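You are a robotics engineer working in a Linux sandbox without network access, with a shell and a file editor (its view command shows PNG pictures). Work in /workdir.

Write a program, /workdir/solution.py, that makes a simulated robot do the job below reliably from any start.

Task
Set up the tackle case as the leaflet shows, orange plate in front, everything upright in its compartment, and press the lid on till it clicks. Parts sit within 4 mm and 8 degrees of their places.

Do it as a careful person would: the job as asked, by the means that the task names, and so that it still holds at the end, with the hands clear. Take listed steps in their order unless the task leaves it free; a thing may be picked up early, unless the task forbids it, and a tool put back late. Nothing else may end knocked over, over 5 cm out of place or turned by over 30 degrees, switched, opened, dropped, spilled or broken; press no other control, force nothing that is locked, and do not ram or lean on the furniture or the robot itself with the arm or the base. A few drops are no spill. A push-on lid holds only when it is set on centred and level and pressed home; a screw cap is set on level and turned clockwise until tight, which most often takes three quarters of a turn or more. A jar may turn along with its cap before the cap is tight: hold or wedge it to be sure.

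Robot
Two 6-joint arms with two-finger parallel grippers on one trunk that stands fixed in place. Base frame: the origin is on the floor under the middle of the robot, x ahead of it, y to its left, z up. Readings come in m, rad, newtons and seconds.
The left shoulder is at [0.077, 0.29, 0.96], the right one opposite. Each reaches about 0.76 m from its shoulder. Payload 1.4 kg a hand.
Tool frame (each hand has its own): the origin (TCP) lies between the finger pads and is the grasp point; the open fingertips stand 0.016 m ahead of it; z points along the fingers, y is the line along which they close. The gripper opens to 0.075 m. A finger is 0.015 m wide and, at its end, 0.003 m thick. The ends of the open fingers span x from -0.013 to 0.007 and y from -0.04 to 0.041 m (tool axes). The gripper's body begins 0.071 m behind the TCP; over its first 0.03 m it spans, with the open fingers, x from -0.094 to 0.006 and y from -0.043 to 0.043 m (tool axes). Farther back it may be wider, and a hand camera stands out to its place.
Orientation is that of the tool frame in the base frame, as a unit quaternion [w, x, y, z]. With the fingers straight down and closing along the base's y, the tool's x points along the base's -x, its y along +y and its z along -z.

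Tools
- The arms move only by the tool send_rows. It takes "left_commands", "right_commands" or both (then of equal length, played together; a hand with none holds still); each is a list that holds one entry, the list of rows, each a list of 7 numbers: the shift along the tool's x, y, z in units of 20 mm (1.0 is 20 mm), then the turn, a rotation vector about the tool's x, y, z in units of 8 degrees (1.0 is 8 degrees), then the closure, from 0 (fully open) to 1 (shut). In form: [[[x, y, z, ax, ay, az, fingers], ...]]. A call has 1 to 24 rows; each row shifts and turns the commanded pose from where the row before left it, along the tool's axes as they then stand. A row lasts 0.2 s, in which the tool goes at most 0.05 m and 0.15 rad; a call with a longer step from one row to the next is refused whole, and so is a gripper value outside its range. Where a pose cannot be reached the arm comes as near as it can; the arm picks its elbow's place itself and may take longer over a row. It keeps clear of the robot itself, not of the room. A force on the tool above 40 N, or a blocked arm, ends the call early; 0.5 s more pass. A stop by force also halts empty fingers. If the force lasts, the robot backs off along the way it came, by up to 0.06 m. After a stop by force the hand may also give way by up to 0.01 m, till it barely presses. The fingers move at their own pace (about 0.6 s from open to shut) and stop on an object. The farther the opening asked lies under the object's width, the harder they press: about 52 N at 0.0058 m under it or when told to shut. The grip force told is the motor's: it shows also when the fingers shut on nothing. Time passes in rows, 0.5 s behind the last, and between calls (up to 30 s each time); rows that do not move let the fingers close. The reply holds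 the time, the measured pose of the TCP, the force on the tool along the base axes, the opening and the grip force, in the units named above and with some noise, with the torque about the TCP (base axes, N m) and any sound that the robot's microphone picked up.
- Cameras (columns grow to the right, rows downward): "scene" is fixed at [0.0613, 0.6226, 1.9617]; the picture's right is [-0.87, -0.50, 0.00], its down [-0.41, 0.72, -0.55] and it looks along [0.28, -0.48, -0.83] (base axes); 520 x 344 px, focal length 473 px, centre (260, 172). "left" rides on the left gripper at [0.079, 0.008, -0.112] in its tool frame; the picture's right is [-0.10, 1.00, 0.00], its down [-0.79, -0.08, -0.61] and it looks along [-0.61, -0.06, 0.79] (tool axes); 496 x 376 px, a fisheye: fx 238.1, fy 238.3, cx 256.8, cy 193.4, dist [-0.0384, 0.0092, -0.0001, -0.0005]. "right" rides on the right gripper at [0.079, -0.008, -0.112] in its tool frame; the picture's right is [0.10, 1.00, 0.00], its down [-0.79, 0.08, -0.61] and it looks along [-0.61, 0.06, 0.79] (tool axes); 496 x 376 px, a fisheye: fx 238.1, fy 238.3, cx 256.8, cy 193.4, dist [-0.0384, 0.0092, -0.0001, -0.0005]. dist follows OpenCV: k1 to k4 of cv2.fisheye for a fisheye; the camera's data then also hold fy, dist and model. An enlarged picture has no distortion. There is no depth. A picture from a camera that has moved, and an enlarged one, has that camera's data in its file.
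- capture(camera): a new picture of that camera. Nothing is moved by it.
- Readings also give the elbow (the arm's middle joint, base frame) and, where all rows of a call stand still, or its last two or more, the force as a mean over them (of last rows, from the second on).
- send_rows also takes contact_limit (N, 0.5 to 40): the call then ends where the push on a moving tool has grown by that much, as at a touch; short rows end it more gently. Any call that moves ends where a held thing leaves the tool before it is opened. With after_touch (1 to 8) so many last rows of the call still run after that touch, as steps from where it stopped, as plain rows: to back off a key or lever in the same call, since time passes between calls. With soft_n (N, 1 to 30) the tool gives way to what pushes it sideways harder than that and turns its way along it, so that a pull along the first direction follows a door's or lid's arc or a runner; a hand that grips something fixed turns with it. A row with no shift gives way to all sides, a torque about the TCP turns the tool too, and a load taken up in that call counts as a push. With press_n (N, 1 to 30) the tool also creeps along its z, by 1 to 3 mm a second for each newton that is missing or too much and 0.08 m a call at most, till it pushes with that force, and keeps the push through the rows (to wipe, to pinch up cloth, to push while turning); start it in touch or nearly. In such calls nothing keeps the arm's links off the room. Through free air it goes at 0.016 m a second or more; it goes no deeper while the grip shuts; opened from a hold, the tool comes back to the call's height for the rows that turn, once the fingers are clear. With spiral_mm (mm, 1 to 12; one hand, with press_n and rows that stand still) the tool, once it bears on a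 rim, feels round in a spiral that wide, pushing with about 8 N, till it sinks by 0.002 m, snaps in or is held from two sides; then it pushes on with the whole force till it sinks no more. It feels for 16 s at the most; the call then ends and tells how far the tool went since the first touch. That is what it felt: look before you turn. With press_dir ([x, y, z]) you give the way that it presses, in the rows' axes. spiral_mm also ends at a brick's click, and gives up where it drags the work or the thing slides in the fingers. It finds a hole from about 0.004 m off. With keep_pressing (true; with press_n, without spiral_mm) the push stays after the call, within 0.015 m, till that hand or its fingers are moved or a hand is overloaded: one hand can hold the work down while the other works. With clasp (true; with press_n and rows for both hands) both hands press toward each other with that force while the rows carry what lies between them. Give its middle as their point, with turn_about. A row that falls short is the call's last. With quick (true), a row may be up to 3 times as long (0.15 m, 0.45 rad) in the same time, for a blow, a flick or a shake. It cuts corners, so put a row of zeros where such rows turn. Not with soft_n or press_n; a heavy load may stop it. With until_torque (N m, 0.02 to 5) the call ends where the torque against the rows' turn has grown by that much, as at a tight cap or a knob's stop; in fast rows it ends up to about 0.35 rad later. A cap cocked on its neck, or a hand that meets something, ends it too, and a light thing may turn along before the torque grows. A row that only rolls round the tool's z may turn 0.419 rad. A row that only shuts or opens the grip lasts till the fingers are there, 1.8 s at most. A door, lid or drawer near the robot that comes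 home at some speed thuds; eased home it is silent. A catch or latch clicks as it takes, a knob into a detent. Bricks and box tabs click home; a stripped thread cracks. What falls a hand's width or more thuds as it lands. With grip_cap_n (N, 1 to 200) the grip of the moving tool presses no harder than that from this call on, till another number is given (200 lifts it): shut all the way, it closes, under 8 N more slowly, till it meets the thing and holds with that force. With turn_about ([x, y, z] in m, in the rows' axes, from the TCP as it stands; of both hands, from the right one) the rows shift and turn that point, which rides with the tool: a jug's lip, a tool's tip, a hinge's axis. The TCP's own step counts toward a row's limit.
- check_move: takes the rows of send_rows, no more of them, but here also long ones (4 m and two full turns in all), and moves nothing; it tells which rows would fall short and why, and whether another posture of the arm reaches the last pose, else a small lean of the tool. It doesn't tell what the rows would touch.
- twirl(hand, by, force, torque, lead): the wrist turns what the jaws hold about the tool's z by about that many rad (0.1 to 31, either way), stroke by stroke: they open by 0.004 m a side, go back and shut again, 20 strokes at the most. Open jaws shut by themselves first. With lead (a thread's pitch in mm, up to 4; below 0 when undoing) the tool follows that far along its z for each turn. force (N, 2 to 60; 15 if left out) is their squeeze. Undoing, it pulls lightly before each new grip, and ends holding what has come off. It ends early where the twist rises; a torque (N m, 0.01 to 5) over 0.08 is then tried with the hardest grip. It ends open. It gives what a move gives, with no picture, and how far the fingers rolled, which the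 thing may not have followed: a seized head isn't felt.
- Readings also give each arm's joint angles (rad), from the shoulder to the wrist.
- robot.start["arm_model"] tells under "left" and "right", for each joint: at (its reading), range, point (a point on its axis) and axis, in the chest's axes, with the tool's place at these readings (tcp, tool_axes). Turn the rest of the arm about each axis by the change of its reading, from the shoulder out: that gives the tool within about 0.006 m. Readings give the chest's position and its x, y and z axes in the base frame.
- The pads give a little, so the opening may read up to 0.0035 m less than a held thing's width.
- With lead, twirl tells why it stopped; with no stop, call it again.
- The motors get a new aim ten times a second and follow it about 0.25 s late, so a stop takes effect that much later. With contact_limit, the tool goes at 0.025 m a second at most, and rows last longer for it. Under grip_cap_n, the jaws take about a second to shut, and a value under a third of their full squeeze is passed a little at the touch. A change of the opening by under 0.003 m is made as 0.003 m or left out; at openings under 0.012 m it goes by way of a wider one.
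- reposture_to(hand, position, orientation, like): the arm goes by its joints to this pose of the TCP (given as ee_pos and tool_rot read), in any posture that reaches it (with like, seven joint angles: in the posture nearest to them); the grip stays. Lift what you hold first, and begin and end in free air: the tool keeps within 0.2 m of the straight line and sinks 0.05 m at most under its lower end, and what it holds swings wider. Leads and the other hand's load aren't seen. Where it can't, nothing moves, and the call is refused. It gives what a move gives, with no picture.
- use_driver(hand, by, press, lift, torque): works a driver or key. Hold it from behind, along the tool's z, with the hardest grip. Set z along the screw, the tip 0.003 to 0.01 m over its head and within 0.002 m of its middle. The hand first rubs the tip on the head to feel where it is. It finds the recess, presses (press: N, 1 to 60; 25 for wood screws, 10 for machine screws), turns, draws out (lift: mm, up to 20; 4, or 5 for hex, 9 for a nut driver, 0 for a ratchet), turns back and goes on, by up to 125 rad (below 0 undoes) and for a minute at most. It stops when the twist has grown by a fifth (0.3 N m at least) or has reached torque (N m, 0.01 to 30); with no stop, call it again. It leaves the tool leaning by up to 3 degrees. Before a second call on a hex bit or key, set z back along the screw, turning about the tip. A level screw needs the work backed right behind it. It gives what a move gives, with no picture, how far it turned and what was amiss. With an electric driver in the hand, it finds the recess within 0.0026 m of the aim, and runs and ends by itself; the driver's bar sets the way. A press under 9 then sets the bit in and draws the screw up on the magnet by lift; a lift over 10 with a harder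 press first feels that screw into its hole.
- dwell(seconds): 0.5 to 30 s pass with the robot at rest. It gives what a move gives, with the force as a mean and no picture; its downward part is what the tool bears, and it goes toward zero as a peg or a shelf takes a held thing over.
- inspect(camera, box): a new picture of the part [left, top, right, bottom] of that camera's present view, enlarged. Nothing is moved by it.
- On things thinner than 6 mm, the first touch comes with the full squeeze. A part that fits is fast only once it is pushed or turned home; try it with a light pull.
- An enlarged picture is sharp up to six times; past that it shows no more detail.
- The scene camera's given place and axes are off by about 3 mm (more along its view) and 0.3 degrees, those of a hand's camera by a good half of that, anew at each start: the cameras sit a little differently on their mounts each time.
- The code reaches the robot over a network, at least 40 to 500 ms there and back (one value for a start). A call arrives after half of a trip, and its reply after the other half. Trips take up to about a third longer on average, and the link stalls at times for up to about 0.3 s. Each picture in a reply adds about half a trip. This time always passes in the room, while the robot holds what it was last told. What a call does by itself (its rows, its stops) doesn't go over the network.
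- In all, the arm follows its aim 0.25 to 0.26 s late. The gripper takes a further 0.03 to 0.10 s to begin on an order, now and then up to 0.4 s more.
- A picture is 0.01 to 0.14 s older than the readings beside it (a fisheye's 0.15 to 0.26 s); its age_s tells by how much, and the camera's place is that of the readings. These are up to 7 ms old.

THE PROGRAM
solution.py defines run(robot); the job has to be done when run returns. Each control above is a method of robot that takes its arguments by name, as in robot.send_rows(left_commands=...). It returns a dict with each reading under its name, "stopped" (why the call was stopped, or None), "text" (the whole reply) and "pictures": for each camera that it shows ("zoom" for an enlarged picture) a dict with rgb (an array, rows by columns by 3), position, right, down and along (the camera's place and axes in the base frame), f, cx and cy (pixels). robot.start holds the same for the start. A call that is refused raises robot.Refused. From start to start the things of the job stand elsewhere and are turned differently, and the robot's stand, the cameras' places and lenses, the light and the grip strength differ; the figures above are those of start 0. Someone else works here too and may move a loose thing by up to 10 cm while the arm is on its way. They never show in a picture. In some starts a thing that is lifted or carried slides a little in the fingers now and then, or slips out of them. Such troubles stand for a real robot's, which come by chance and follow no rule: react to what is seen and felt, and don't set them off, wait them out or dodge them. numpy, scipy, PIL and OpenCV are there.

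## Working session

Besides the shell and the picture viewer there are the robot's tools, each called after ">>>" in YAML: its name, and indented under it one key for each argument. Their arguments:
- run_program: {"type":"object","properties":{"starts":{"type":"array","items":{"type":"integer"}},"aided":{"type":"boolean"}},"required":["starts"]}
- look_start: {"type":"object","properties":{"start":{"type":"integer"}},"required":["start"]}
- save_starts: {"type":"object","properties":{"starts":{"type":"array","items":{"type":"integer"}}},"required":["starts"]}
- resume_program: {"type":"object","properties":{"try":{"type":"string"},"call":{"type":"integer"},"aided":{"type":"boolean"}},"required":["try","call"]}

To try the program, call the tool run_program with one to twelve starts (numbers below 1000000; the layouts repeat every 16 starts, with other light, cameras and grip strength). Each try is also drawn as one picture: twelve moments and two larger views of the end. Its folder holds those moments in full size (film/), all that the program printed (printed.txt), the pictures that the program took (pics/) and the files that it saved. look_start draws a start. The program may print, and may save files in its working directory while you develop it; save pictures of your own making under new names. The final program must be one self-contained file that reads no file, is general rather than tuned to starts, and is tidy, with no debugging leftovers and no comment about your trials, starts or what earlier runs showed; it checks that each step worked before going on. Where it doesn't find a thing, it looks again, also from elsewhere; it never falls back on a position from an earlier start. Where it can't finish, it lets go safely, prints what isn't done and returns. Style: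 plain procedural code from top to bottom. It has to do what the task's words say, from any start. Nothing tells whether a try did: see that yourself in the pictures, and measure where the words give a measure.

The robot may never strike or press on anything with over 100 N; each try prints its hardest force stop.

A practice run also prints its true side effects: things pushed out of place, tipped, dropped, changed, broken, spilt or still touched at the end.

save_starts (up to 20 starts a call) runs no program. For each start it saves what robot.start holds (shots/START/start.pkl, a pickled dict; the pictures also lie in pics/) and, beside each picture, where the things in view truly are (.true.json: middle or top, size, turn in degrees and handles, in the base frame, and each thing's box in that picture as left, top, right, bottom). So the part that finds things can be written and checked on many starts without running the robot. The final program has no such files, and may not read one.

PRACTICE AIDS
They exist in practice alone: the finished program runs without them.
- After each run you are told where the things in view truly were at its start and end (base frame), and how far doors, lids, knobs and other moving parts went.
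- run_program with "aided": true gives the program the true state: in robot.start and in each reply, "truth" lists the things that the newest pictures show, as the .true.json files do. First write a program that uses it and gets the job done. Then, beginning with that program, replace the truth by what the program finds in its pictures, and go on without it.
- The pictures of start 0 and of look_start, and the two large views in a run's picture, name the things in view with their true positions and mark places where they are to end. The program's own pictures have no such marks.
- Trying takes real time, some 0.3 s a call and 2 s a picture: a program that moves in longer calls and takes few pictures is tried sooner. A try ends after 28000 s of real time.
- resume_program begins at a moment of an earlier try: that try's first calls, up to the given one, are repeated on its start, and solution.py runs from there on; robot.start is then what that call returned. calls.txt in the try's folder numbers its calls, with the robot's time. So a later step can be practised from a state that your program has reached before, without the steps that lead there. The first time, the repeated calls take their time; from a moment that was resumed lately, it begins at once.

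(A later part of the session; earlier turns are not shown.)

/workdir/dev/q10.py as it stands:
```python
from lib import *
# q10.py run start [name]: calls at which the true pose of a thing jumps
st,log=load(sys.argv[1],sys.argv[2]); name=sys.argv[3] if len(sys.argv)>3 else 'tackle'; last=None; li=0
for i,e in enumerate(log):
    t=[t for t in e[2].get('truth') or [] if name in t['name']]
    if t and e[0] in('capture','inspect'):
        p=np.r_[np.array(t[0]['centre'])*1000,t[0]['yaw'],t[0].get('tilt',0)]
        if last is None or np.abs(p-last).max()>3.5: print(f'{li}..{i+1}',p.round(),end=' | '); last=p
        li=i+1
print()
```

>>> run_program:
  starts: [68,71,70,76,77,78,79,66]
  aided: true

```text
start 68: the program ran to its end; ended at 1445 s after 923 calls; force stops 1, the hardest at 40 N; side effects: none; picture: runs/036_start68/film.png
truly, at the start (base frame, m): tackle case middle [0.607, 0.048, 0.761], turned -89.0 degrees; divider middle [0.463, -0.227, 0.766], turned -88.0 degrees; divider middle [0.464, -0.263, 0.766], turned -88.0 degrees; divider middle [0.465, -0.299, 0.766], turned -88.0 degrees; divider middle [0.467, -0.335, 0.766], turned -88.0 degrees; divider middle [0.468, -0.371, 0.766], turned -88.0 degrees; divider middle [0.469, -0.407, 0.766], turned -88.0 degrees; gold jigging lure middle [0.692, 0.258, 0.748], turned 73.0 degrees; teal jigging lure middle [0.471, 0.366, 0.748], turned -129.0 degrees; green bait pot middle [0.435, 0.211, 0.752], turned 50.0 degrees; blue line spool middle [0.708, 0.486, 0.749], turned 67.0 degrees; blue line spool middle [0.435, -0.095, 0.749], turned 62.0 degrees; black bait pot middle [0.782, 0.318, 0.752], turned 156.0 degrees; red bobber middle [0.54, 0.265, 0.757], turned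 -66.0 degrees; yellow bobber middle [0.756, 0.389, 0.757], turned 6.0 degrees; pink depth weight middle [0.553, 0.338, 0.755], turned -39.0 degrees
truly, at the end (base frame, m): tackle case middle [0.481, 0.053, 0.761], turned -81.0 degrees; divider middle [0.422, 0.044, 0.762], turned -81.0 degrees; divider middle [0.493, -0.014, 0.762], turned -81.0 degrees; divider middle [0.543, 0.063, 0.762], turned -81.0 degrees; divider middle [0.432, -0.023, 0.762], turned -81.0 degrees; divider middle [0.472, 0.121, 0.762], turned -81.0 degrees; divider middle [0.412, 0.112, 0.762], turned -81.0 degrees; gold jigging lure middle [0.531, 0.128, 0.752], turned -82.0 degrees; teal jigging lure middle [0.553, -0.007, 0.752], turned -81.0 degrees; green bait pot middle [0.466, 0.156, 0.756], turned 62.0 degrees; blue line spool middle [0.488, 0.022, 0.753], turned 116.0 degrees; blue line spool middle [0.477, 0.085, 0.753], turned 55.0 degrees; black bait pot middle [0.496, -0.049, 0.756], turned -125.0 degrees; red bobber middle [0.407, 0.146, 0.761], turned -58.0 degrees; yellow bobber middle [0.419, 0.077, 0.761], turned -46.0 degrees; pink depth weight middle [0.427, 0.01, 0.759], turned -31.0 degrees
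Not done: the right hand is stuck
Traceback (most recent call last):
  File "solution.py", line 1921, in run
    try: (globals().get('exp') or _run)(t)
         ~~~~~~~~~~~~~~~~~~~~~~~~~~~~~~^^^
  File "solution.py", line 1892, in run
    step_back(w, arm)
    ~~~~~~~~~^^^^^^^^
  File "solution.py", line 1359, in step_back
    travel(w, arm, post)
    ~~~~~~^^^^^^^^^^^^^^
  File "solution.py", line 1341, in travel
    rise(w, arm)
    ~~~~^^^^^^^^
  File "solution.py", line 1335, in rise
    raise Unfinished(f"the {arm.hand} hand is stuck")
<run_path>.Unfinished: the right hand is stuck

start 71: the program ran to its end; ended at 456 s after 234 calls; force stops 0; side effects: none; picture: runs/036_start71/film.png
truly, at the start (base frame, m): tackle case middle [0.662, 0.055, 0.761], turned -91.0 degrees; divider middle [0.492, -0.081, 0.766], turned -93.0 degrees; divider middle [0.49, -0.117, 0.766], turned -93.0 degrees; divider middle [0.488, -0.153, 0.766], turned -93.0 degrees; divider middle [0.486, -0.189, 0.766], turned -93.0 degrees; divider middle [0.484, -0.225, 0.766], turned -93.0 degrees; divider middle [0.482, -0.26, 0.766], turned -93.0 degrees; gold jigging lure middle [0.649, 0.415, 0.748], turned -112.0 degrees; teal jigging lure middle [0.491, 0.403, 0.748], turned -75.0 degrees; green bait pot middle [0.468, 0.246, 0.752], turned -30.0 degrees; blue line spool middle [0.644, 0.301, 0.749], turned -180.0 degrees; blue line spool middle [0.474, 0.18, 0.749], turned 92.0 degrees; black bait pot middle [0.426, 0.101, 0.752], turned -119.0 degrees; red bobber middle [0.531, 0.048, 0.757], turned -87.0 degrees; yellow bobber middle [0.473, 0.021, 0.757], turned 137.0 degrees; pink depth weight middle [0.757, 0.36, 0.755], turned -11.0 degrees
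truly, at the end (base frame, m): tackle case middle [0.48, 0.102, 0.761], turned -89.0 degrees; divider middle [0.493, -0.078, 0.766], turned -93.0 degrees; divider middle [0.49, -0.114, 0.766], turned -93.0 degrees; divider middle [0.488, -0.15, 0.766], turned -93.0 degrees; divider middle [0.486, -0.186, 0.766], turned -93.0 degrees; divider middle [0.484, -0.222, 0.766], turned -93.0 degrees; divider middle [0.482, -0.258, 0.766], turned -93.0 degrees; gold jigging lure middle [0.649, 0.415, 0.748], turned -112.0 degrees; teal jigging lure middle [0.491, 0.403, 0.748], turned -75.0 degrees; green bait pot middle [0.422, 0.355, 0.752], turned -30.0 degrees; blue line spool middle [0.644, 0.301, 0.749], turned -180.0 degrees; blue line spool middle [0.512, 0.534, 0.749], turned 136.0 degrees; black bait pot middle [0.42, 0.593, 0.752], turned -59.0 degrees; red bobber middle [0.422, 0.505, 0.757], turned -56.0 degrees; yellow bobber middle [0.422, -0.365, 0.757], turned 92.0 degrees; pink depth weight middle [0.757, 0.36, 0.755], turned -11.0 degrees
Not done: the right arm is blocked

start 70: the program ran to its end; ended at 1451 s after 855 calls; force stops 0; side effects: none; picture: runs/036_start70/film.png
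truly, at the start (base frame, m): tackle case middle [0.544, -0.104, 0.761], turned -90.0 degrees; divider middle [0.345, -0.329, 0.766], turned -84.0 degrees; divider middle [0.348, -0.365, 0.766], turned -84.0 degrees; divider middle [0.352, -0.401, 0.766], turned -84.0 degrees; divider middle [0.356, -0.437, 0.766], turned -84.0 degrees; divider middle [0.359, -0.472, 0.766], turned -84.0 degrees; divider middle [0.363, -0.508, 0.766], turned -84.0 degrees; gold jigging lure middle [0.581, 0.333, 0.748], turned 44.0 degrees; teal jigging lure middle [0.399, -0.065, 0.748], turned 83.0 degrees; green bait pot middle [0.59, 0.155, 0.752], turned -113.0 degrees; blue line spool middle [0.414, 0.18, 0.749], turned 137.0 degrees; blue line spool middle [0.31, -0.238, 0.749], turned 169.0 degrees; black bait pot middle [0.406, -0.179, 0.752], turned -73.0 degrees; red bobber middle [0.366, 0.11, 0.757], turned -96.0 degrees; yellow bobber middle [0.393, 0.042, 0.757], turned -89.0 degrees; pink depth weight middle [0.734, 0.142, 0.755], turned -55.0 degrees
truly, at the end (base frame, m): tackle case middle [0.45, -0.07, 0.761], turned -91.0 degrees; divider middle [0.39, -0.138, 0.762], turned -91.0 degrees; divider middle [0.391, -0.07, 0.762], turned -91.0 degrees; divider middle [0.392, -0.001, 0.762], turned -91.0 degrees; divider middle [0.453, -0.002, 0.762], turned -91.0 degrees; divider middle [0.451, -0.138, 0.762], turned -91.0 degrees; divider middle [0.513, -0.071, 0.762], turned -91.0 degrees; gold jigging lure middle [0.513, -0.003, 0.752], turned -91.0 degrees; teal jigging lure middle [0.513, -0.142, 0.752], turned -91.0 degrees; green bait pot middle [0.453, 0.033, 0.756], turned -99.0 degrees; blue line spool middle [0.453, -0.04, 0.753], turned 155.0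 degrees; blue line spool middle [0.451, -0.101, 0.753], turned 65.0 degrees; black bait pot middle [0.45, -0.173, 0.756], turned -89.0 degrees; red bobber middle [0.393, 0.033, 0.761], turned -157.0 degrees; yellow bobber middle [0.392, -0.035, 0.761], turned -46.0 degrees; pink depth weight middle [0.391, -0.104, 0.759], turned 49.0 degrees

start 76: the program ran to its end; ended at 1502 s after 866 calls; force stops 0; side effects: none; picture: runs/036_start76/film.png
truly, at the start (base frame, m): tackle case middle [0.538, -0.07, 0.761], turned -88.0 degrees; divider middle [0.349, -0.264, 0.766], turned -94.0 degrees; divider middle [0.346, -0.3, 0.766], turned -94.0 degrees; divider middle [0.344, -0.336, 0.766], turned -94.0 degrees; divider middle [0.342, -0.372, 0.766], turned -94.0 degrees; divider middle [0.339, -0.408, 0.766], turned -94.0 degrees; divider middle [0.337, -0.444, 0.766], turned -94.0 degrees; gold jigging lure middle [0.399, -0.125, 0.748], turned 70.0 degrees; teal jigging lure middle [0.34, -0.016, 0.748], turned -179.0 degrees; green bait pot middle [0.693, -0.106, 0.752], turned 177.0 degrees; blue line spool middle [0.432, 0.363, 0.749], turned 81.0 degrees; blue line spool middle [0.318, -0.08, 0.749], turned -119.0 degrees; black bait pot middle [0.595, 0.151, 0.752], turned 22.0 degrees; red bobber middle [0.392, 0.296, 0.757], turned 88.0 degrees; yellow bobber middle [0.438, 0.29, 0.757], turned 96.0 degrees; pink depth weight middle [0.437, 0.193, 0.755], turned -38.0 degrees
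truly, at the end (base frame, m): tackle case middle [0.434, -0.04, 0.761], turned -99.0 degrees; divider middle [0.424, -0.108, 0.762], turned -99.0 degrees; divider middle [0.375, -0.031, 0.762], turned -99.0 degrees; divider middle [0.364, -0.099, 0.762], turned -99.0 degrees; divider middle [0.386, 0.036, 0.762], turned -99.0 degrees; divider middle [0.446, 0.027, 0.762], turned -99.0 degrees; divider middle [0.496, -0.05, 0.762], turned -99.0 degrees; gold jigging lure middle [0.505, 0.016, 0.752], turned -100.0 degrees; teal jigging lure middle [0.485, -0.12, 0.752], turned -100.0 degrees; green bait pot middle [0.45, 0.062, 0.756], turned -88.0 degrees; blue line spool middle [0.439, -0.009, 0.753], turned 63.0 degrees; blue line spool middle [0.431, -0.073, 0.753], turned -84.0 degrees; black bait pot middle [0.418, -0.143, 0.756], turned 28.0 degrees; red bobber middle [0.391, 0.071, 0.761], turned 80.0 degrees; yellow bobber middle [0.38, 0.002, 0.761], turned 88.0 degrees; pink depth weight middle [0.37, -0.065, 0.759], turned -32.0 degrees
Not done: the lid could not be put in its place

start 77: the program ran to its end; ended at 1879 s after 1063 calls; force stops 0; side effects: tk case on the floor; tk div2 on the floor; tk lure a on the floor; tk pot a on the floor; tk spool b on the floor; tk bob a on the floor; picture: runs/036_start77/film.png
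truly, at the start (base frame, m): tackle case middle [0.596, -0.195, 0.761], turned 85.0 degrees; divider middle [0.42, -0.348, 0.766], turned -93.0 degrees; divider middle [0.418, -0.384, 0.766], turned -93.0 degrees; divider middle [0.415, -0.42, 0.766], turned -93.0 degrees; divider middle [0.413, -0.456, 0.766], turned -93.0 degrees; divider middle [0.411, -0.492, 0.766], turned -93.0 degrees; divider middle [0.409, -0.528, 0.766], turned -93.0 degrees; gold jigging lure middle [0.438, 0.152, 0.748], turned 131.0 degrees; teal jigging lure middle [0.404, 0.059, 0.748], turned -156.0 degrees; green bait pot middle [0.44, -0.162, 0.752], turned -62.0 degrees; blue line spool middle [0.624, 0.066, 0.749], turned -9.0 degrees; blue line spool middle [0.365, -0.67, 0.749], turned -163.0 degrees; black bait pot middle [0.521, 0.191, 0.752], turned -5.0 degrees; red bobber middle [0.42, -0.031, 0.757], turned 126.0 degrees; yellow bobber middle [0.71, 0.124, 0.757], turned -49.0 degrees; pink depth weight middle [0.59, 0.216, 0.755], turned -12.0 degrees
truly, at the end (base frame, m): tackle case middle [0.221, 0.031, 0.104], turned -178.0 degrees; divider middle [0.181, -0.099, 0.047], turned -150.0 degrees; blue line spool middle [0.246, -0.157, 0.009], turned 173.0 degrees; red bobber middle [0.453, -0.312, 0.014], turned -175.0 degrees; case lid middle [0.538, -0.522, 0.758], turned 80.0 degrees; divider rack middle [0.413, -0.436, 0.75], turned -95.0 degrees
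Not done: the case was not found
Traceback (most recent call last):
  File "solution.py", line 1921, in run
    try: (globals().get('exp') or _run)(t)
         ~~~~~~~~~~~~~~~~~~~~~~~~~~~~~~^^^
  File "solution.py", line 1890, in run
    lay(w, arm, lambda: arm.held.home)
    ~~~^^^^^^^^^^^^^^^^^^^^^^^^^^^^^^^
  File "solution.py", line 1573, in lay
    let_go(w, arm, max(roomy + [opening_for(sort, RELEASE_GAP)]))
    ~~~~~~^^^^^^^^^^^^^^^^^^^^^^^^^^^^^^^^^^^^^^^^^^^^^^^^^^^^^^^
  File "solution.py", line 1515, in let_go
    rise(w, arm)
    ~~~~^^^^^^^^
  File "solution.py", line 1335, in rise
    raise Unfinished(f"the {arm.hand} hand is stuck")
<run_path>.Unfinished: the right hand is stuck

start 78: the program ran to its end; ended at 1537 s after 893 calls; force stops 0; side effects: none; picture: runs/036_start78/film.png
truly, at the start (base frame, m): tackle case middle [0.533, -0.067, 0.761], turned -89.0 degrees; divider middle [0.38, -0.279, 0.766], turned -99.0 degrees; divider middle [0.375, -0.314, 0.766], turned -99.0 degrees; divider middle [0.369, -0.35, 0.766], turned -99.0 degrees; divider middle [0.364, -0.385, 0.766], turned -99.0 degrees; divider middle [0.358, -0.421, 0.766], turned -99.0 degrees; divider middle [0.353, -0.457, 0.766], turned -99.0 degrees; gold jigging lure middle [0.414, 0.162, 0.748], turned -153.0 degrees; teal jigging lure middle [0.51, 0.124, 0.748], turned -134.0 degrees; green bait pot middle [0.353, 0.091, 0.752], turned 10.0 degrees; blue line spool middle [0.613, 0.254, 0.749], turned 69.0 degrees; blue line spool middle [0.375, -0.165, 0.749], turned 82.0 degrees; black bait pot middle [0.711, 0.137, 0.752], turned 111.0 degrees; red bobber middle [0.36, -0.069, 0.757], turned 112.0 degrees; yellow bobber middle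 [0.47, 0.281, 0.757], turned -154.0 degrees; pink depth weight middle [0.507, 0.392, 0.755], turned -164.0 degrees
truly, at the end (base frame, m): tackle case middle [0.435, 0.043, 0.761], turned -91.0 degrees; divider middle [0.438, 0.112, 0.762], turned -91.0 degrees; divider middle [0.375, 0.044, 0.762], turned -91.0 degrees; divider middle [0.374, -0.024, 0.762], turned -91.0 degrees; divider middle [0.376, 0.113, 0.762], turned -91.0 degrees; divider middle [0.435, -0.025, 0.762], turned -91.0 degrees; divider middle [0.497, 0.042, 0.762], turned -91.0 degrees; gold jigging lure middle [0.498, 0.111, 0.752], turned -91.0 degrees; teal jigging lure middle [0.496, -0.028, 0.752], turned -92.0 degrees; green bait pot middle [0.437, 0.147, 0.756], turned 55.0 degrees; blue line spool middle [0.437, 0.075, 0.753], turned 68.0 degrees; blue line spool middle [0.436, 0.012, 0.753], turned 79.0 degrees; black bait pot middle [0.433, -0.06, 0.756], turned -12.0 degrees; red bobber middle [0.378, 0.148, 0.761], turned 80.0 degrees; yellow bobber middle [0.375, 0.08, 0.761], turned -155.0 degrees; pink depth weight middle [0.373, 0.01, 0.759], turned 179.0 degrees

start 79: the program ran to its end; ended at 1721 s after 961 calls; force stops 1, the hardest at 40 N; side effects: none; picture: runs/036_start79/film.png
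truly, at the start (base frame, m): tackle case middle [0.558, -0.118, 0.761], turned -85.0 degrees; divider middle [0.367, -0.313, 0.766], turned -97.0 degrees; divider middle [0.362, -0.348, 0.766], turned -97.0 degrees; divider middle [0.358, -0.384, 0.766], turned -97.0 degrees; divider middle [0.353, -0.42, 0.766], turned -97.0 degrees; divider middle [0.348, -0.456, 0.766], turned -97.0 degrees; divider middle [0.344, -0.491, 0.766], turned -97.0 degrees; gold jigging lure middle [0.659, 0.107, 0.748], turned 151.0 degrees; teal jigging lure middle [0.63, 0.18, 0.748], turned 155.0 degrees; green bait pot middle [0.401, 0.015, 0.752], turned -95.0 degrees; blue line spool middle [0.425, 0.246, 0.749], turned -105.0 degrees; blue line spool middle [0.387, -0.175, 0.749], turned 11.0 degrees; black bait pot middle [0.567, 0.322, 0.752], turned 74.0 degrees; red bobber middle [0.342, -0.236, 0.757], turned 3.0 degrees; yellow bobber middle [0.328, 0.235, 0.757], turned 51.0 degrees; pink depth weight middle [0.527, 0.238, 0.755], turned 15.0 degrees
truly, at the end (base frame, m): tackle case middle [0.433, 0.046, 0.761], turned -91.0 degrees; divider middle [0.373, -0.022, 0.762], turned -91.0 degrees; divider middle [0.373, 0.046, 0.762], turned -91.0 degrees; divider middle [0.433, -0.023, 0.762], turned -91.0 degrees; divider middle [0.374, 0.115, 0.762], turned -91.0 degrees; divider middle [0.435, 0.114, 0.762], turned -91.0 degrees; divider middle [0.495, 0.045, 0.762], turned -91.0 degrees; gold jigging lure middle [0.494, 0.114, 0.752], turned -90.0 degrees; teal jigging lure middle [0.495, -0.024, 0.752], turned -92.0 degrees; green bait pot middle [0.434, 0.15, 0.756], turned -51.0 degrees; blue line spool middle [0.434, 0.079, 0.753], turned -91.0 degrees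; blue line spool middle [0.433, 0.015, 0.753], turned -4.0 degrees; black bait pot middle [0.432, -0.057, 0.756], turned 73.0 degrees; red bobber middle [0.374, 0.148, 0.761], turned 77.0 degrees; yellow bobber middle [0.373, 0.081, 0.761], turned -23.0 degrees; pink depth weight middle [0.373, 0.012, 0.759], turned 14.0 degrees

start 66: the program ran to its end; ended at 1780 s after 1103 calls; force stops 0; side effects: none; picture: runs/036_start66/film.png
truly, at the start (base frame, m): tackle case middle [0.616, 0.066, 0.761], turned 79.0 degrees; divider middle [0.381, -0.216, 0.766], turned -91.0 degrees; divider middle [0.381, -0.252, 0.766], turned -91.0 degrees; divider middle [0.381, -0.288, 0.766], turned -91.0 degrees; divider middle [0.381, -0.324, 0.766], turned -91.0 degrees; divider middle [0.38, -0.36, 0.766], turned -91.0 degrees; divider middle [0.38, -0.396, 0.766], turned -91.0 degrees; gold jigging lure middle [0.385, 0.222, 0.748], turned 55.0 degrees; teal jigging lure middle [0.596, 0.436, 0.748], turned 96.0 degrees; green bait pot middle [0.508, 0.334, 0.752], turned 43.0 degrees; blue line spool middle [0.595, 0.349, 0.749], turned -36.0 degrees; blue line spool middle [0.443, -0.081, 0.749], turned -113.0 degrees; black bait pot middle [0.42, 0.314, 0.752], turned 3.0 degrees; red bobber middle [0.397, 0.059, 0.757], turned -71.0 degrees; yellow bobber middle [0.454, 0.215, 0.757], turned 148.0 degrees; pink depth weight middle [0.773, 0.246, 0.755], turned -65.0 degrees
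truly, at the end (base frame, m): tackle case middle [0.43, 0.065, 0.761], turned -88.0 degrees; divider middle [0.493, 0.067, 0.762], turned -87.0 degrees; divider middle [0.37, 0.062, 0.762], turned -88.0 degrees; divider middle [0.434, -0.003, 0.762], turned -88.0 degrees; divider middle [0.373, -0.006, 0.762], turned -88.0 degrees; divider middle [0.368, 0.13, 0.762], turned -87.0 degrees; divider middle [0.429, 0.133, 0.762], turned -88.0 degrees; gold jigging lure middle [0.489, 0.135, 0.752], turned -89.0 degrees; teal jigging lure middle [0.494, -0.004, 0.752], turned -88.0 degrees; green bait pot middle [0.427, 0.168, 0.756], turned 31.0 degrees; blue line spool middle [0.43, 0.096, 0.753], turned -48.0 degrees; blue line spool middle [0.435, 0.033, 0.753], turned -136.0 degrees; black bait pot middle [0.437, -0.039, 0.756], turned -10.0 degrees; red bobber middle [0.366, 0.165, 0.761], turned -56.0 degrees; yellow bobber middle [0.37, 0.096, 0.761], turned 150.0 degrees; pink depth weight middle [0.371, 0.027, 0.759], turned 163.0 degrees
```

```bash
cd /workdir; for s in 68 71 76; do echo "== $s"; grep -v -E "measure|sunk|width|up 0|laid" runs/036_start$s/notes.txt | tail -22 | cut -c1-200; done
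```

```text
== 68
724 aside yellow bobber [0.747 0.389] ('left', array([0.45 , 0.556]), np.float64(2.7))
740 grip [ 1.4  0.1 -0.5 -0.1  1.3 -1. ]
751 pack yellow bobber ('left', array([0.451, 0.557]), np.float64(0.3), 20)
768 grip [-0.8  0.2 -0.   1.1  0.7 -2.5]
793 in place yellow bobber [ 1.  -0.8  0.6  0.  -0.   0. ] [ 0.9 -1.2 -0.   0. ]
793 CK 793
793 pack pink weight ('left', array([0.542, 0.336]), np.float64(0.4), 20)
809 grip [-0.1  0.  -0.4 -0.4  1.3 -0.4]
822 in place pink weight [-0.57   0.73  -0.431 -0.    -0.     0.   ] [-0.4 -0.2 -0.   0. ]
822 CK 822
822 pack purple weight ('left', array([0.419, 0.466]), np.float64(0.5), 20)
840 grip [ 0.385  0.108 -0.155  0.546  0.394  0.649]
855 in place purple weight [-1.1 -1.2 -0.9 -0.  -0.  -0. ] [-0.4 68.8 -0.   0. ]
855 CK 855
855 pack lid ('right', array([ 0.638, -0.305]), np.float64(3.1), 25)
873 grip [-0.4  1.3 -2.8  0.  -0.  21.2]
876 track True
881 lid [  0.8  -1.    5.  -13.7  -5.3   3.1]
891 grip [ 2.3  0.5 -1.8 -0.2 -0.2 10.4]
894 track True
899 lid [  4.1  -4.    9.2 -29.8 -23.4  -1.8]
902 grip [-1.9 -0.5 -5.4 -1.  -0.4 -0.7]
== 71
11 calibrated [1. 9.]
23 calibrated [3.1 1.8]
45 missing [] 18 7 0.374
45 stand [ 0.66   0.054 -0.009] [0.472 0.095 0.   ]
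45 aside yellow bobber [0.471 0.019] ('right', array([ 0.42 , -0.366]), np.float64(0.0))
60 grip [-0.115  0.133 -0.817 -0.053  0.677  0.005]
71 aside green pot [0.466 0.244] ('left', array([0.42 , 0.354]), np.float64(0.0))
86 grip [-0.   0.   0.1 -0.   1.   0. ]
97 aside red bobber [0.528 0.046] ('left', array([0.42 , 0.504]), np.float64(0.0))
112 grip [ 0.3 -0.   0.9 -0.5  1.2 -0.4]
123 aside black pot [0.423 0.1  ] ('left', array([0.42 , 0.594]), np.float64(0.0))
138 grip [ 0.503 -0.05   0.238 -0.21   0.418 -0.121]
149 aside spool [0.471 0.179] ('left', array([0.51 , 0.534]), np.float64(0.0))
163 grip [ 0.451 -0.116  0.652 -0.094  0.956 -0.189]
174 stroke left [-0.065  0.139] 11 11
188 case [0.481 0.101 0.045]
188 stroke left [-0.03  -0.033] 11 11
201 case [0.479 0.1   0.02 ]
201 CK 201
201 pack divider ('left', array([ 0.484, -0.08 ]), np.float64(0.4), 30)
223 grip [  0.9  -1.4   1.2  -2.   -0.1 -59.1]
== 76
845 in place purple weight [-2.4  0.3 -0.3 -0.  -0.   0. ] [ 0.4 69.  -0.   0. ]
845 CK 845
845 pack lid None
845 aside lid [ 0.532 -0.461] None
847 pack lid None
847 aside lid [ 0.533 -0.462] None
849 pack lid None
849 aside lid [ 0.533 -0.46 ] None
851 pack lid None
851 aside lid [ 0.534 -0.46 ] None
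853 pack lid None
853 aside lid [ 0.534 -0.461] None
855 pack lid None
855 aside lid [ 0.533 -0.461] None
857 pack lid None
857 aside lid [ 0.534 -0.46 ] None
859 pack lid None
859 aside lid [ 0.534 -0.46 ] None
861 pack lid None
861 aside lid [ 0.533 -0.461] None
863 pack lid None
863 aside lid [ 0.533 -0.461] None
```

```bash
cd /workdir; grep -v -E "measure|sunk|width|up 0|laid|slot|watched|depth|seated" runs/036_start77/notes.txt | tail -60 | cut -c1-200; cd dev; python3 q10.py 36 77
```

```text
501 pack gold lure ('left', array([0.392, 0.411]), np.float64(2.3), 0)
518 grip [ -0.4   0.5  -0.   -2.2  -0.8 -10.1]
535 in place gold lure [  1.4  -0.6  -0.6  -0.   -0.  -12.8] [ 1.1 -1.3 -0.7  0. ]
535 CK 535
535 pack teal lure ('right', array([0.364, 0.198]), np.float64(5.2), 35)
554 grip [  3.8  -0.1   1.6  -4.3  -1.6 -16.4]
565 wedged 0.03 0.0292
572 in place teal lure [-2.  -0.5 -0.7  0.  -0.  -8.1] [-1.9 -1.4 -0.7  0. ]
572 CK 572
572 pack green pot ('right', array([ 0.327, -0.25 ]), np.float64(1.4), 20)
589 grip [ 0.1  0.3 -0.2  0.8  0.3 -1.8]
604 in place green pot [ 0.4  1.1 -0.3 -0.  -0.  -0. ] [0.6 1.4 0.  0. ]
604 CK 604
604 pack spool ('left', array([0.512, 0.32 ]), np.float64(2.2), 20)
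620 grip [-0.215  0.272 -0.968  0.001  0.003 -0.001]
637 in place spool [ 0.063 -0.54   0.583 -0.    -0.    -0.   ] [ 0.4 -0.4  0.   0. ]
637 CK 637
637 pack spool ('right', array([ 0.366, -0.669]), np.float64(2.2), 20)
655 grip [-0.7  0.3 -0.  -0.2  1.1 -1.8]
676 in place spool [-1.  -0.3  0.2  0.  -0.   0. ] [-1.4 -0.3 -0.   0. ]
676 CK 676
676 pack black pot ('left', array([0.52 , 0.195]), np.float64(2.0), 25)
693 grip [ 0.441  0.21  -0.58   0.009  0.993  0.108]
716 in place black pot [-0.49  -0.816 -0.227 -0.    -0.     0.   ] [-0.5 -0.1  0.   0. ]
716 CK 716
716 pack red bobber ('left', array([0.389, 0.26 ]), np.float64(0.1), 20)
733 grip [ 0.314  0.193 -0.095  0.721  0.832  0.025]
750 in place red bobber [-0.071  0.486  0.253  0.     0.     0.   ] [0.5 0.1 0.  0. ]
750 CK 750
750 pack yellow bobber None
750 aside yellow bobber [0.708 0.129] ('left', array([0.42 , 0.319]), np.float64(1.9))
760 pack yellow bobber None
760 aside yellow bobber [0.71  0.129] ('left', array([0.42 , 0.319]), np.float64(2.0))
777 grip [ 4.2 -0.6 -1.8  0.5  1.1 -2.1]
788 pack yellow bobber ('left', array([0.419, 0.319]), np.float64(0.2), 20)
805 grip [-0.1  0.3 -0.3  0.4  1.2 -1. ]
818 in place yellow bobber [-0.081 -0.661  0.636  0.     0.    -0.   ] [ 0.5 -0.9  0.   0. ]
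818 CK 818
818 pack pink weight ('left', array([0.587, 0.221]), np.float64(0.4), 20)
828 pack pink weight ('left', array([0.588, 0.221]), np.float64(0.5), 20)
839 pack pink weight ('left', array([0.588, 0.22 ]), np.float64(0.4), 20)
856 grip [ 0.622  0.209 -0.59   0.96   0.158  0.114]
871 in place pink weight [-1.2 -0.2 -0.2 -0.  -0.  -0. ] [-0.5  0.7 -0.   0. ]
871 CK 871
871 pack purple weight ('left', array([0.453, 0.23 ]), np.float64(0.6), 20)
888 grip [-0.038  0.083 -0.069 -0.377  0.16  -0.07 ]
903 in place purple weight [-1.  -1.2 -0.6 -0.  -0.  -0. ] [-0.5 69.7 -0.   0. ]
903 CK 903
903 pack lid ('right', array([ 0.62 , -0.547]), np.float64(4.1), 20)
920 pack lid ('right', array([ 0.619, -0.548]), np.float64(4.4), 25)
935 pack lid ('right', array([ 0.619, -0.549]), np.float64(4.5), 25)
950 pack lid ('right', array([ 0.618, -0.55 ]), np.float64(4.1), 20)
960 pack lid ('right', array([ 0.617, -0.549]), np.float64(4.6), 25)
976 pack lid ('right', array([ 0.618, -0.549]), np.float64(4.4), 20)
991 pack lid ('right', array([ 0.617, -0.55 ]), np.float64(5.3), 15)
1006 pack lid ('right', array([ 0.619, -0.55 ]), np.float64(5.0), 25)
1010 pack lid ('right', array([ 0.618, -0.55 ]), np.float64(5.0), 25)
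1029 TEXT heard: thud, thud, thud, thud
1031 TEXT heard: thud
1044 grip [  1.8   0.1  -5.7  -0.3   1.2 -11. ]
0..6 [ 596. -195.  761.   85.    0.] | 233..248 [428. -12. 761. -49.   0.] | 253..264 [427. -16. 761. -88.   0.] | 1017..1031 [ 221.   32.  105. -178.  144.] | 
```

```bash
cd /workdir; tail -50 runs/036_start77/notes.txt | cut -c1-200; cd dev; cat q3.py; python3 q3.py 36 77 1008 1034
```

```text
916 width 0.0185
919 up 0.03 [ -1.6   0.9 -10.5]
920 pack lid ('right', array([ 0.619, -0.548]), np.float64(4.4), 25)
924 measure 0.99 0.76 1
927 measure 0.98 0.72 1
930 sunk [ 1.8 -2.5  0.3  9.6  4.5 -1.7]
931 width 0.0192
934 up 0.03 [ -4.6   4.3 -11.5]
935 pack lid ('right', array([ 0.619, -0.549]), np.float64(4.5), 25)
939 measure 0.99 0.76 1
942 measure 0.99 0.7 1
945 sunk [ 0.2  0.8 -0.1 -4.5  1.6 -1.7]
946 width 0.02
949 up 0.03 [ -3.8   3.1 -10.6]
950 pack lid ('right', array([ 0.618, -0.55 ]), np.float64(4.1), 20)
954 measure 0.98 0.76 1
957 measure 0.98 0.71 1
960 sunk [-3.3  5.2 -4.1 -9.7 -6.1  3. ]
960 pack lid ('right', array([ 0.617, -0.549]), np.float64(4.6), 25)
965 measure 0.88 0.72 1
968 measure 0.99 0.64 1
971 sunk [-0.8  0.4 -1.1  5.9  2.1  1.8]
972 width 0.0189
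975 up 0.03323 [ -5.3   5.7 -11.2]
976 pack lid ('right', array([ 0.618, -0.549]), np.float64(4.4), 20)
980 measure 1 0.77 1
983 measure 0.99 0.76 1
986 sunk [-0.2 -0.4 -1.6  6.9  2.1 -4.7]
987 width 0.0185
990 up 0.03323 [ -2.9   2.3 -11. ]
991 pack lid ('right', array([ 0.617, -0.55 ]), np.float64(5.3), 15)
995 measure 0.99 0.82 1
998 measure 0.99 0.74 1
1001 sunk [ 0.5 -0.9 -0.4  0.1  3.6 -0.8]
1002 width 0.0189
1005 up 0.03323 [ -3.3   5.2 -13.1]
1006 pack lid ('right', array([ 0.619, -0.55 ]), np.float64(5.0), 25)
1010 measure 0.82 0.75 1
1010 pack lid ('right', array([ 0.618, -0.55 ]), np.float64(5.0), 25)
1014 measure 1 0.79 0.99
1017 measure 0.99 0.73 1
1020 sunk [-1.7  1.4 -2.7 -2.7 -2.7 -1.2]
1021 width 0.0178
1029 TEXT heard: thud, thud, thud, thud
1031 TEXT heard: thud
1044 measure 0.84 0.56 0.85
1044 grip [  1.8   0.1  -5.7  -0.3   1.2 -11. ]
1050 laid [-84.6  32.2  -2.   16.3  48.2  -2.3]
1054 laid [-77.4  29.4   7.2   0.8  22.9   0.9]
1057 up 0.032 [-4.2  4.  -7.4]
from lib import *
# q3.py run start i0 i1 : joints, aims and replies
st,log=load(sys.argv[1],sys.argv[2])
for i in range(int(sys.argv[3]),int(sys.argv[4])):
    e=log[i]; h=int('right_commands' in e[1] or e[1].get('hand')=='right' or e[1].get('camera')=='right')
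    if e[0] in('capture','inspect'): print(i+1,e[0],'LR'[h]); continue
    w=world_at(st,log[min(i+1,len(log)-1)]); a=w.arms[h]; T=tool_pose(w,a)
    extra=[l for l in e[2]['text'].split('\n') if not l.startswith(('left_','right_','time','chest'))]
    print(i+1,e[0][:4],'LR'[h],'q',a.q.round(2),'aim-q',((a.aim-a.q)*1000).round().astype(int),'tcp',(T[:3,3]*1000).round().astype(int),'F',np.round(e[2][a.hand+'_ft_force']).astype(int),'w',round(a.width*1000,1),' '.join(extra)[:150])
1009 capture R
1010 inspect R
1011 send R q [-0.36  1.14  0.74  0.85  0.43  1.5 ] aim-q [  5  -8  18 -14   2   6] tcp [ 614 -545   89] F [-8  2  0] w 32.9 right joints allow a turn about the tool's z of: [0.524, -0.349]
1012 send R q [-0.36  1.14  0.74  0.85  0.43  1.5 ] aim-q [  6  -6  19 -17   2   7] tcp [ 614 -545   90] F [-4  2 -1] w 32.9 right joints allow a turn about the tool's z of: [0.524, -0.349]
1013 capture R
1014 inspect R
1015 send R q [-0.36  1.16  0.78  0.79  0.43  1.5 ] aim-q [  5  -9  55 -56   2   6] tcp [ 613 -545   68] F [0 0 2] w 32.9 right joints allow a turn about the tool's z of: [0.524, -0.349]
1016 send R q [-0.36  1.16  0.83  0.74  0.43  1.51] aim-q [  5  -3  10 -10   3   5] tcp [ 612 -545   60] F [4 0 1] w 32.9 right joints allow a turn about the tool's z of: [0.524, -0.524]
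1017 inspect R
1018 send R q [-0.36  1.17  0.81  0.75  0.43  1.5 ] aim-q [  5  40  15 -38   2   6] tcp [ 614 -545   60] F [-7  2  2] w 32.9 right joints allow a turn about the tool's z of: [0.524, -0.349]
1019 send R q [-0.36  1.2   0.82  0.73  0.43  1.5 ] aim-q [  5  -5  59 -66  12   6] tcp [ 613 -545   43] F [-5  3  1] w 32.9 right joints allow a turn about the tool's z of: [0.524, -0.524]
1020 send R q [-0.36  1.19  0.85  0.69  0.44  1.5 ] aim-q [  5  -3  33 -30   6   8] tcp [ 613 -546   38] F [0 1 1] w 32.9 right joints allow a turn about the tool's z of: [0.524, -0.524]
1021 send R q [-0.36  1.19  0.85  0.68  0.44  1.48] aim-q [  10  -32 -290  334    2   13] tcp [ 614 -546   40] F [ 4 -3  2] w 17.8 right joints allow a turn about the tool's z of: [0.524, -0.524]
1022 send R q [-0.36  1.17  0.56  1.03  0.44  1.48] aim-q [  0 -45   3 -33  -9  18] tcp [ 608 -544  116] F [-6  2 -1] w 13.3 right joints allow a turn about the tool's z of: [0.524, 0.0]
1023 send R q [-0.36  1.18  0.52  1.05  0.44  1.48] aim-q [  0 -50  56 -52   8   0] tcp [ 611 -545  124] F [ 3 -2 -2] w 13.3 right joints allow a turn about the tool's z of: [0.524, 0.0]
1024 send R q [-0.36  1.17  0.54  1.05  0.44  1.48] aim-q [  0 -42  40 -45   2   6] tcp [ 610 -544  125] F [ 4 -1 -1] w 13.3 right joints allow a turn about the tool's z of: [0.524, 0.0]
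1025 send R q [-0.37  1.18  0.52  1.06  0.44  1.48] aim-q [  0 -51  59 -61   2   6] tcp [ 609 -544  124] F [ 1  0 -3] w 13.3 right joints allow a turn about the tool's z of: [0.524, 0.0]
1026 send R q [-0.37  1.17  0.53  1.05  0.44  1.48] aim-q [  38 -396  688   55   23 -109] tcp [ 610 -544  126] F [-2  1 -2] w 13.3 right joints allow a turn about the tool's z of: [0.524, 0.0]
1027 send R q [-0.34  0.81  1.2   1.12  0.45  1.38] aim-q [  943   -72   193  -310  -806 -2352] tcp [ 477 -483  111] F [ 6 -2 -1] w 13.3 right joints allow a turn about the tool's z of: [0.524, -3.491]
1028 send R q [-0.    0.63  1.51  0.9   0.14  0.46] aim-q [  610    99  -121   -92  -498 -1435] tcp [ 458 -304  105] F [ 4  1 -3] w 13.3 right joints allow a turn about the tool's z of: [1.571, -2.618]
1029 send R q [ 0.38  0.64  1.52  0.77 -0.11 -0.39] aim-q [ 222   93 -125   32 -252 -588] tcp [ 453 -135  102] F [-2 -4 -2] w 13.3 right joints allow a turn about the tool's z of: [2.618, -1.571]
1030 send R q [ 0.6   0.73  1.4   0.82 -0.34 -0.97] aim-q [  7   2  -2 -17 -15  -3] tcp [424 -19  95] F [-1 -1 -1] w 13.3 right joints allow a turn about the tool's z of: [3.142, -1.047] heard: thud, thud, thud, thud
1031 capture R
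1032 send R q [ 0.24  0.61  1.56  0.83 -0.04 -0.08] aim-q [-586  191 -370  275  497 1459] tcp [ 445 -195  106] F [ 5  2 -3] w 13.3 right joints allow a turn about the tool's z of: [2.094, -2.094] heard: thud
1033 send R q [-0.16  0.67  1.43  0.96  0.26  0.8 ] aim-q [-180  130 -239  145  194  589] tcp [ 468 -378  112] F [-2  0 -2] w 13.3 right joints allow a turn about the tool's z of: [1.222, -2.967]
1034 send R q [-0.34  0.8   1.19  1.12  0.44  1.37] aim-q [ -1  -2   4 -12  12  11] tcp [ 481 -484  117] F [-4  0 -1] w 13.3 right joints allow a turn about the tool's z of: [0.524, -3.491]
```

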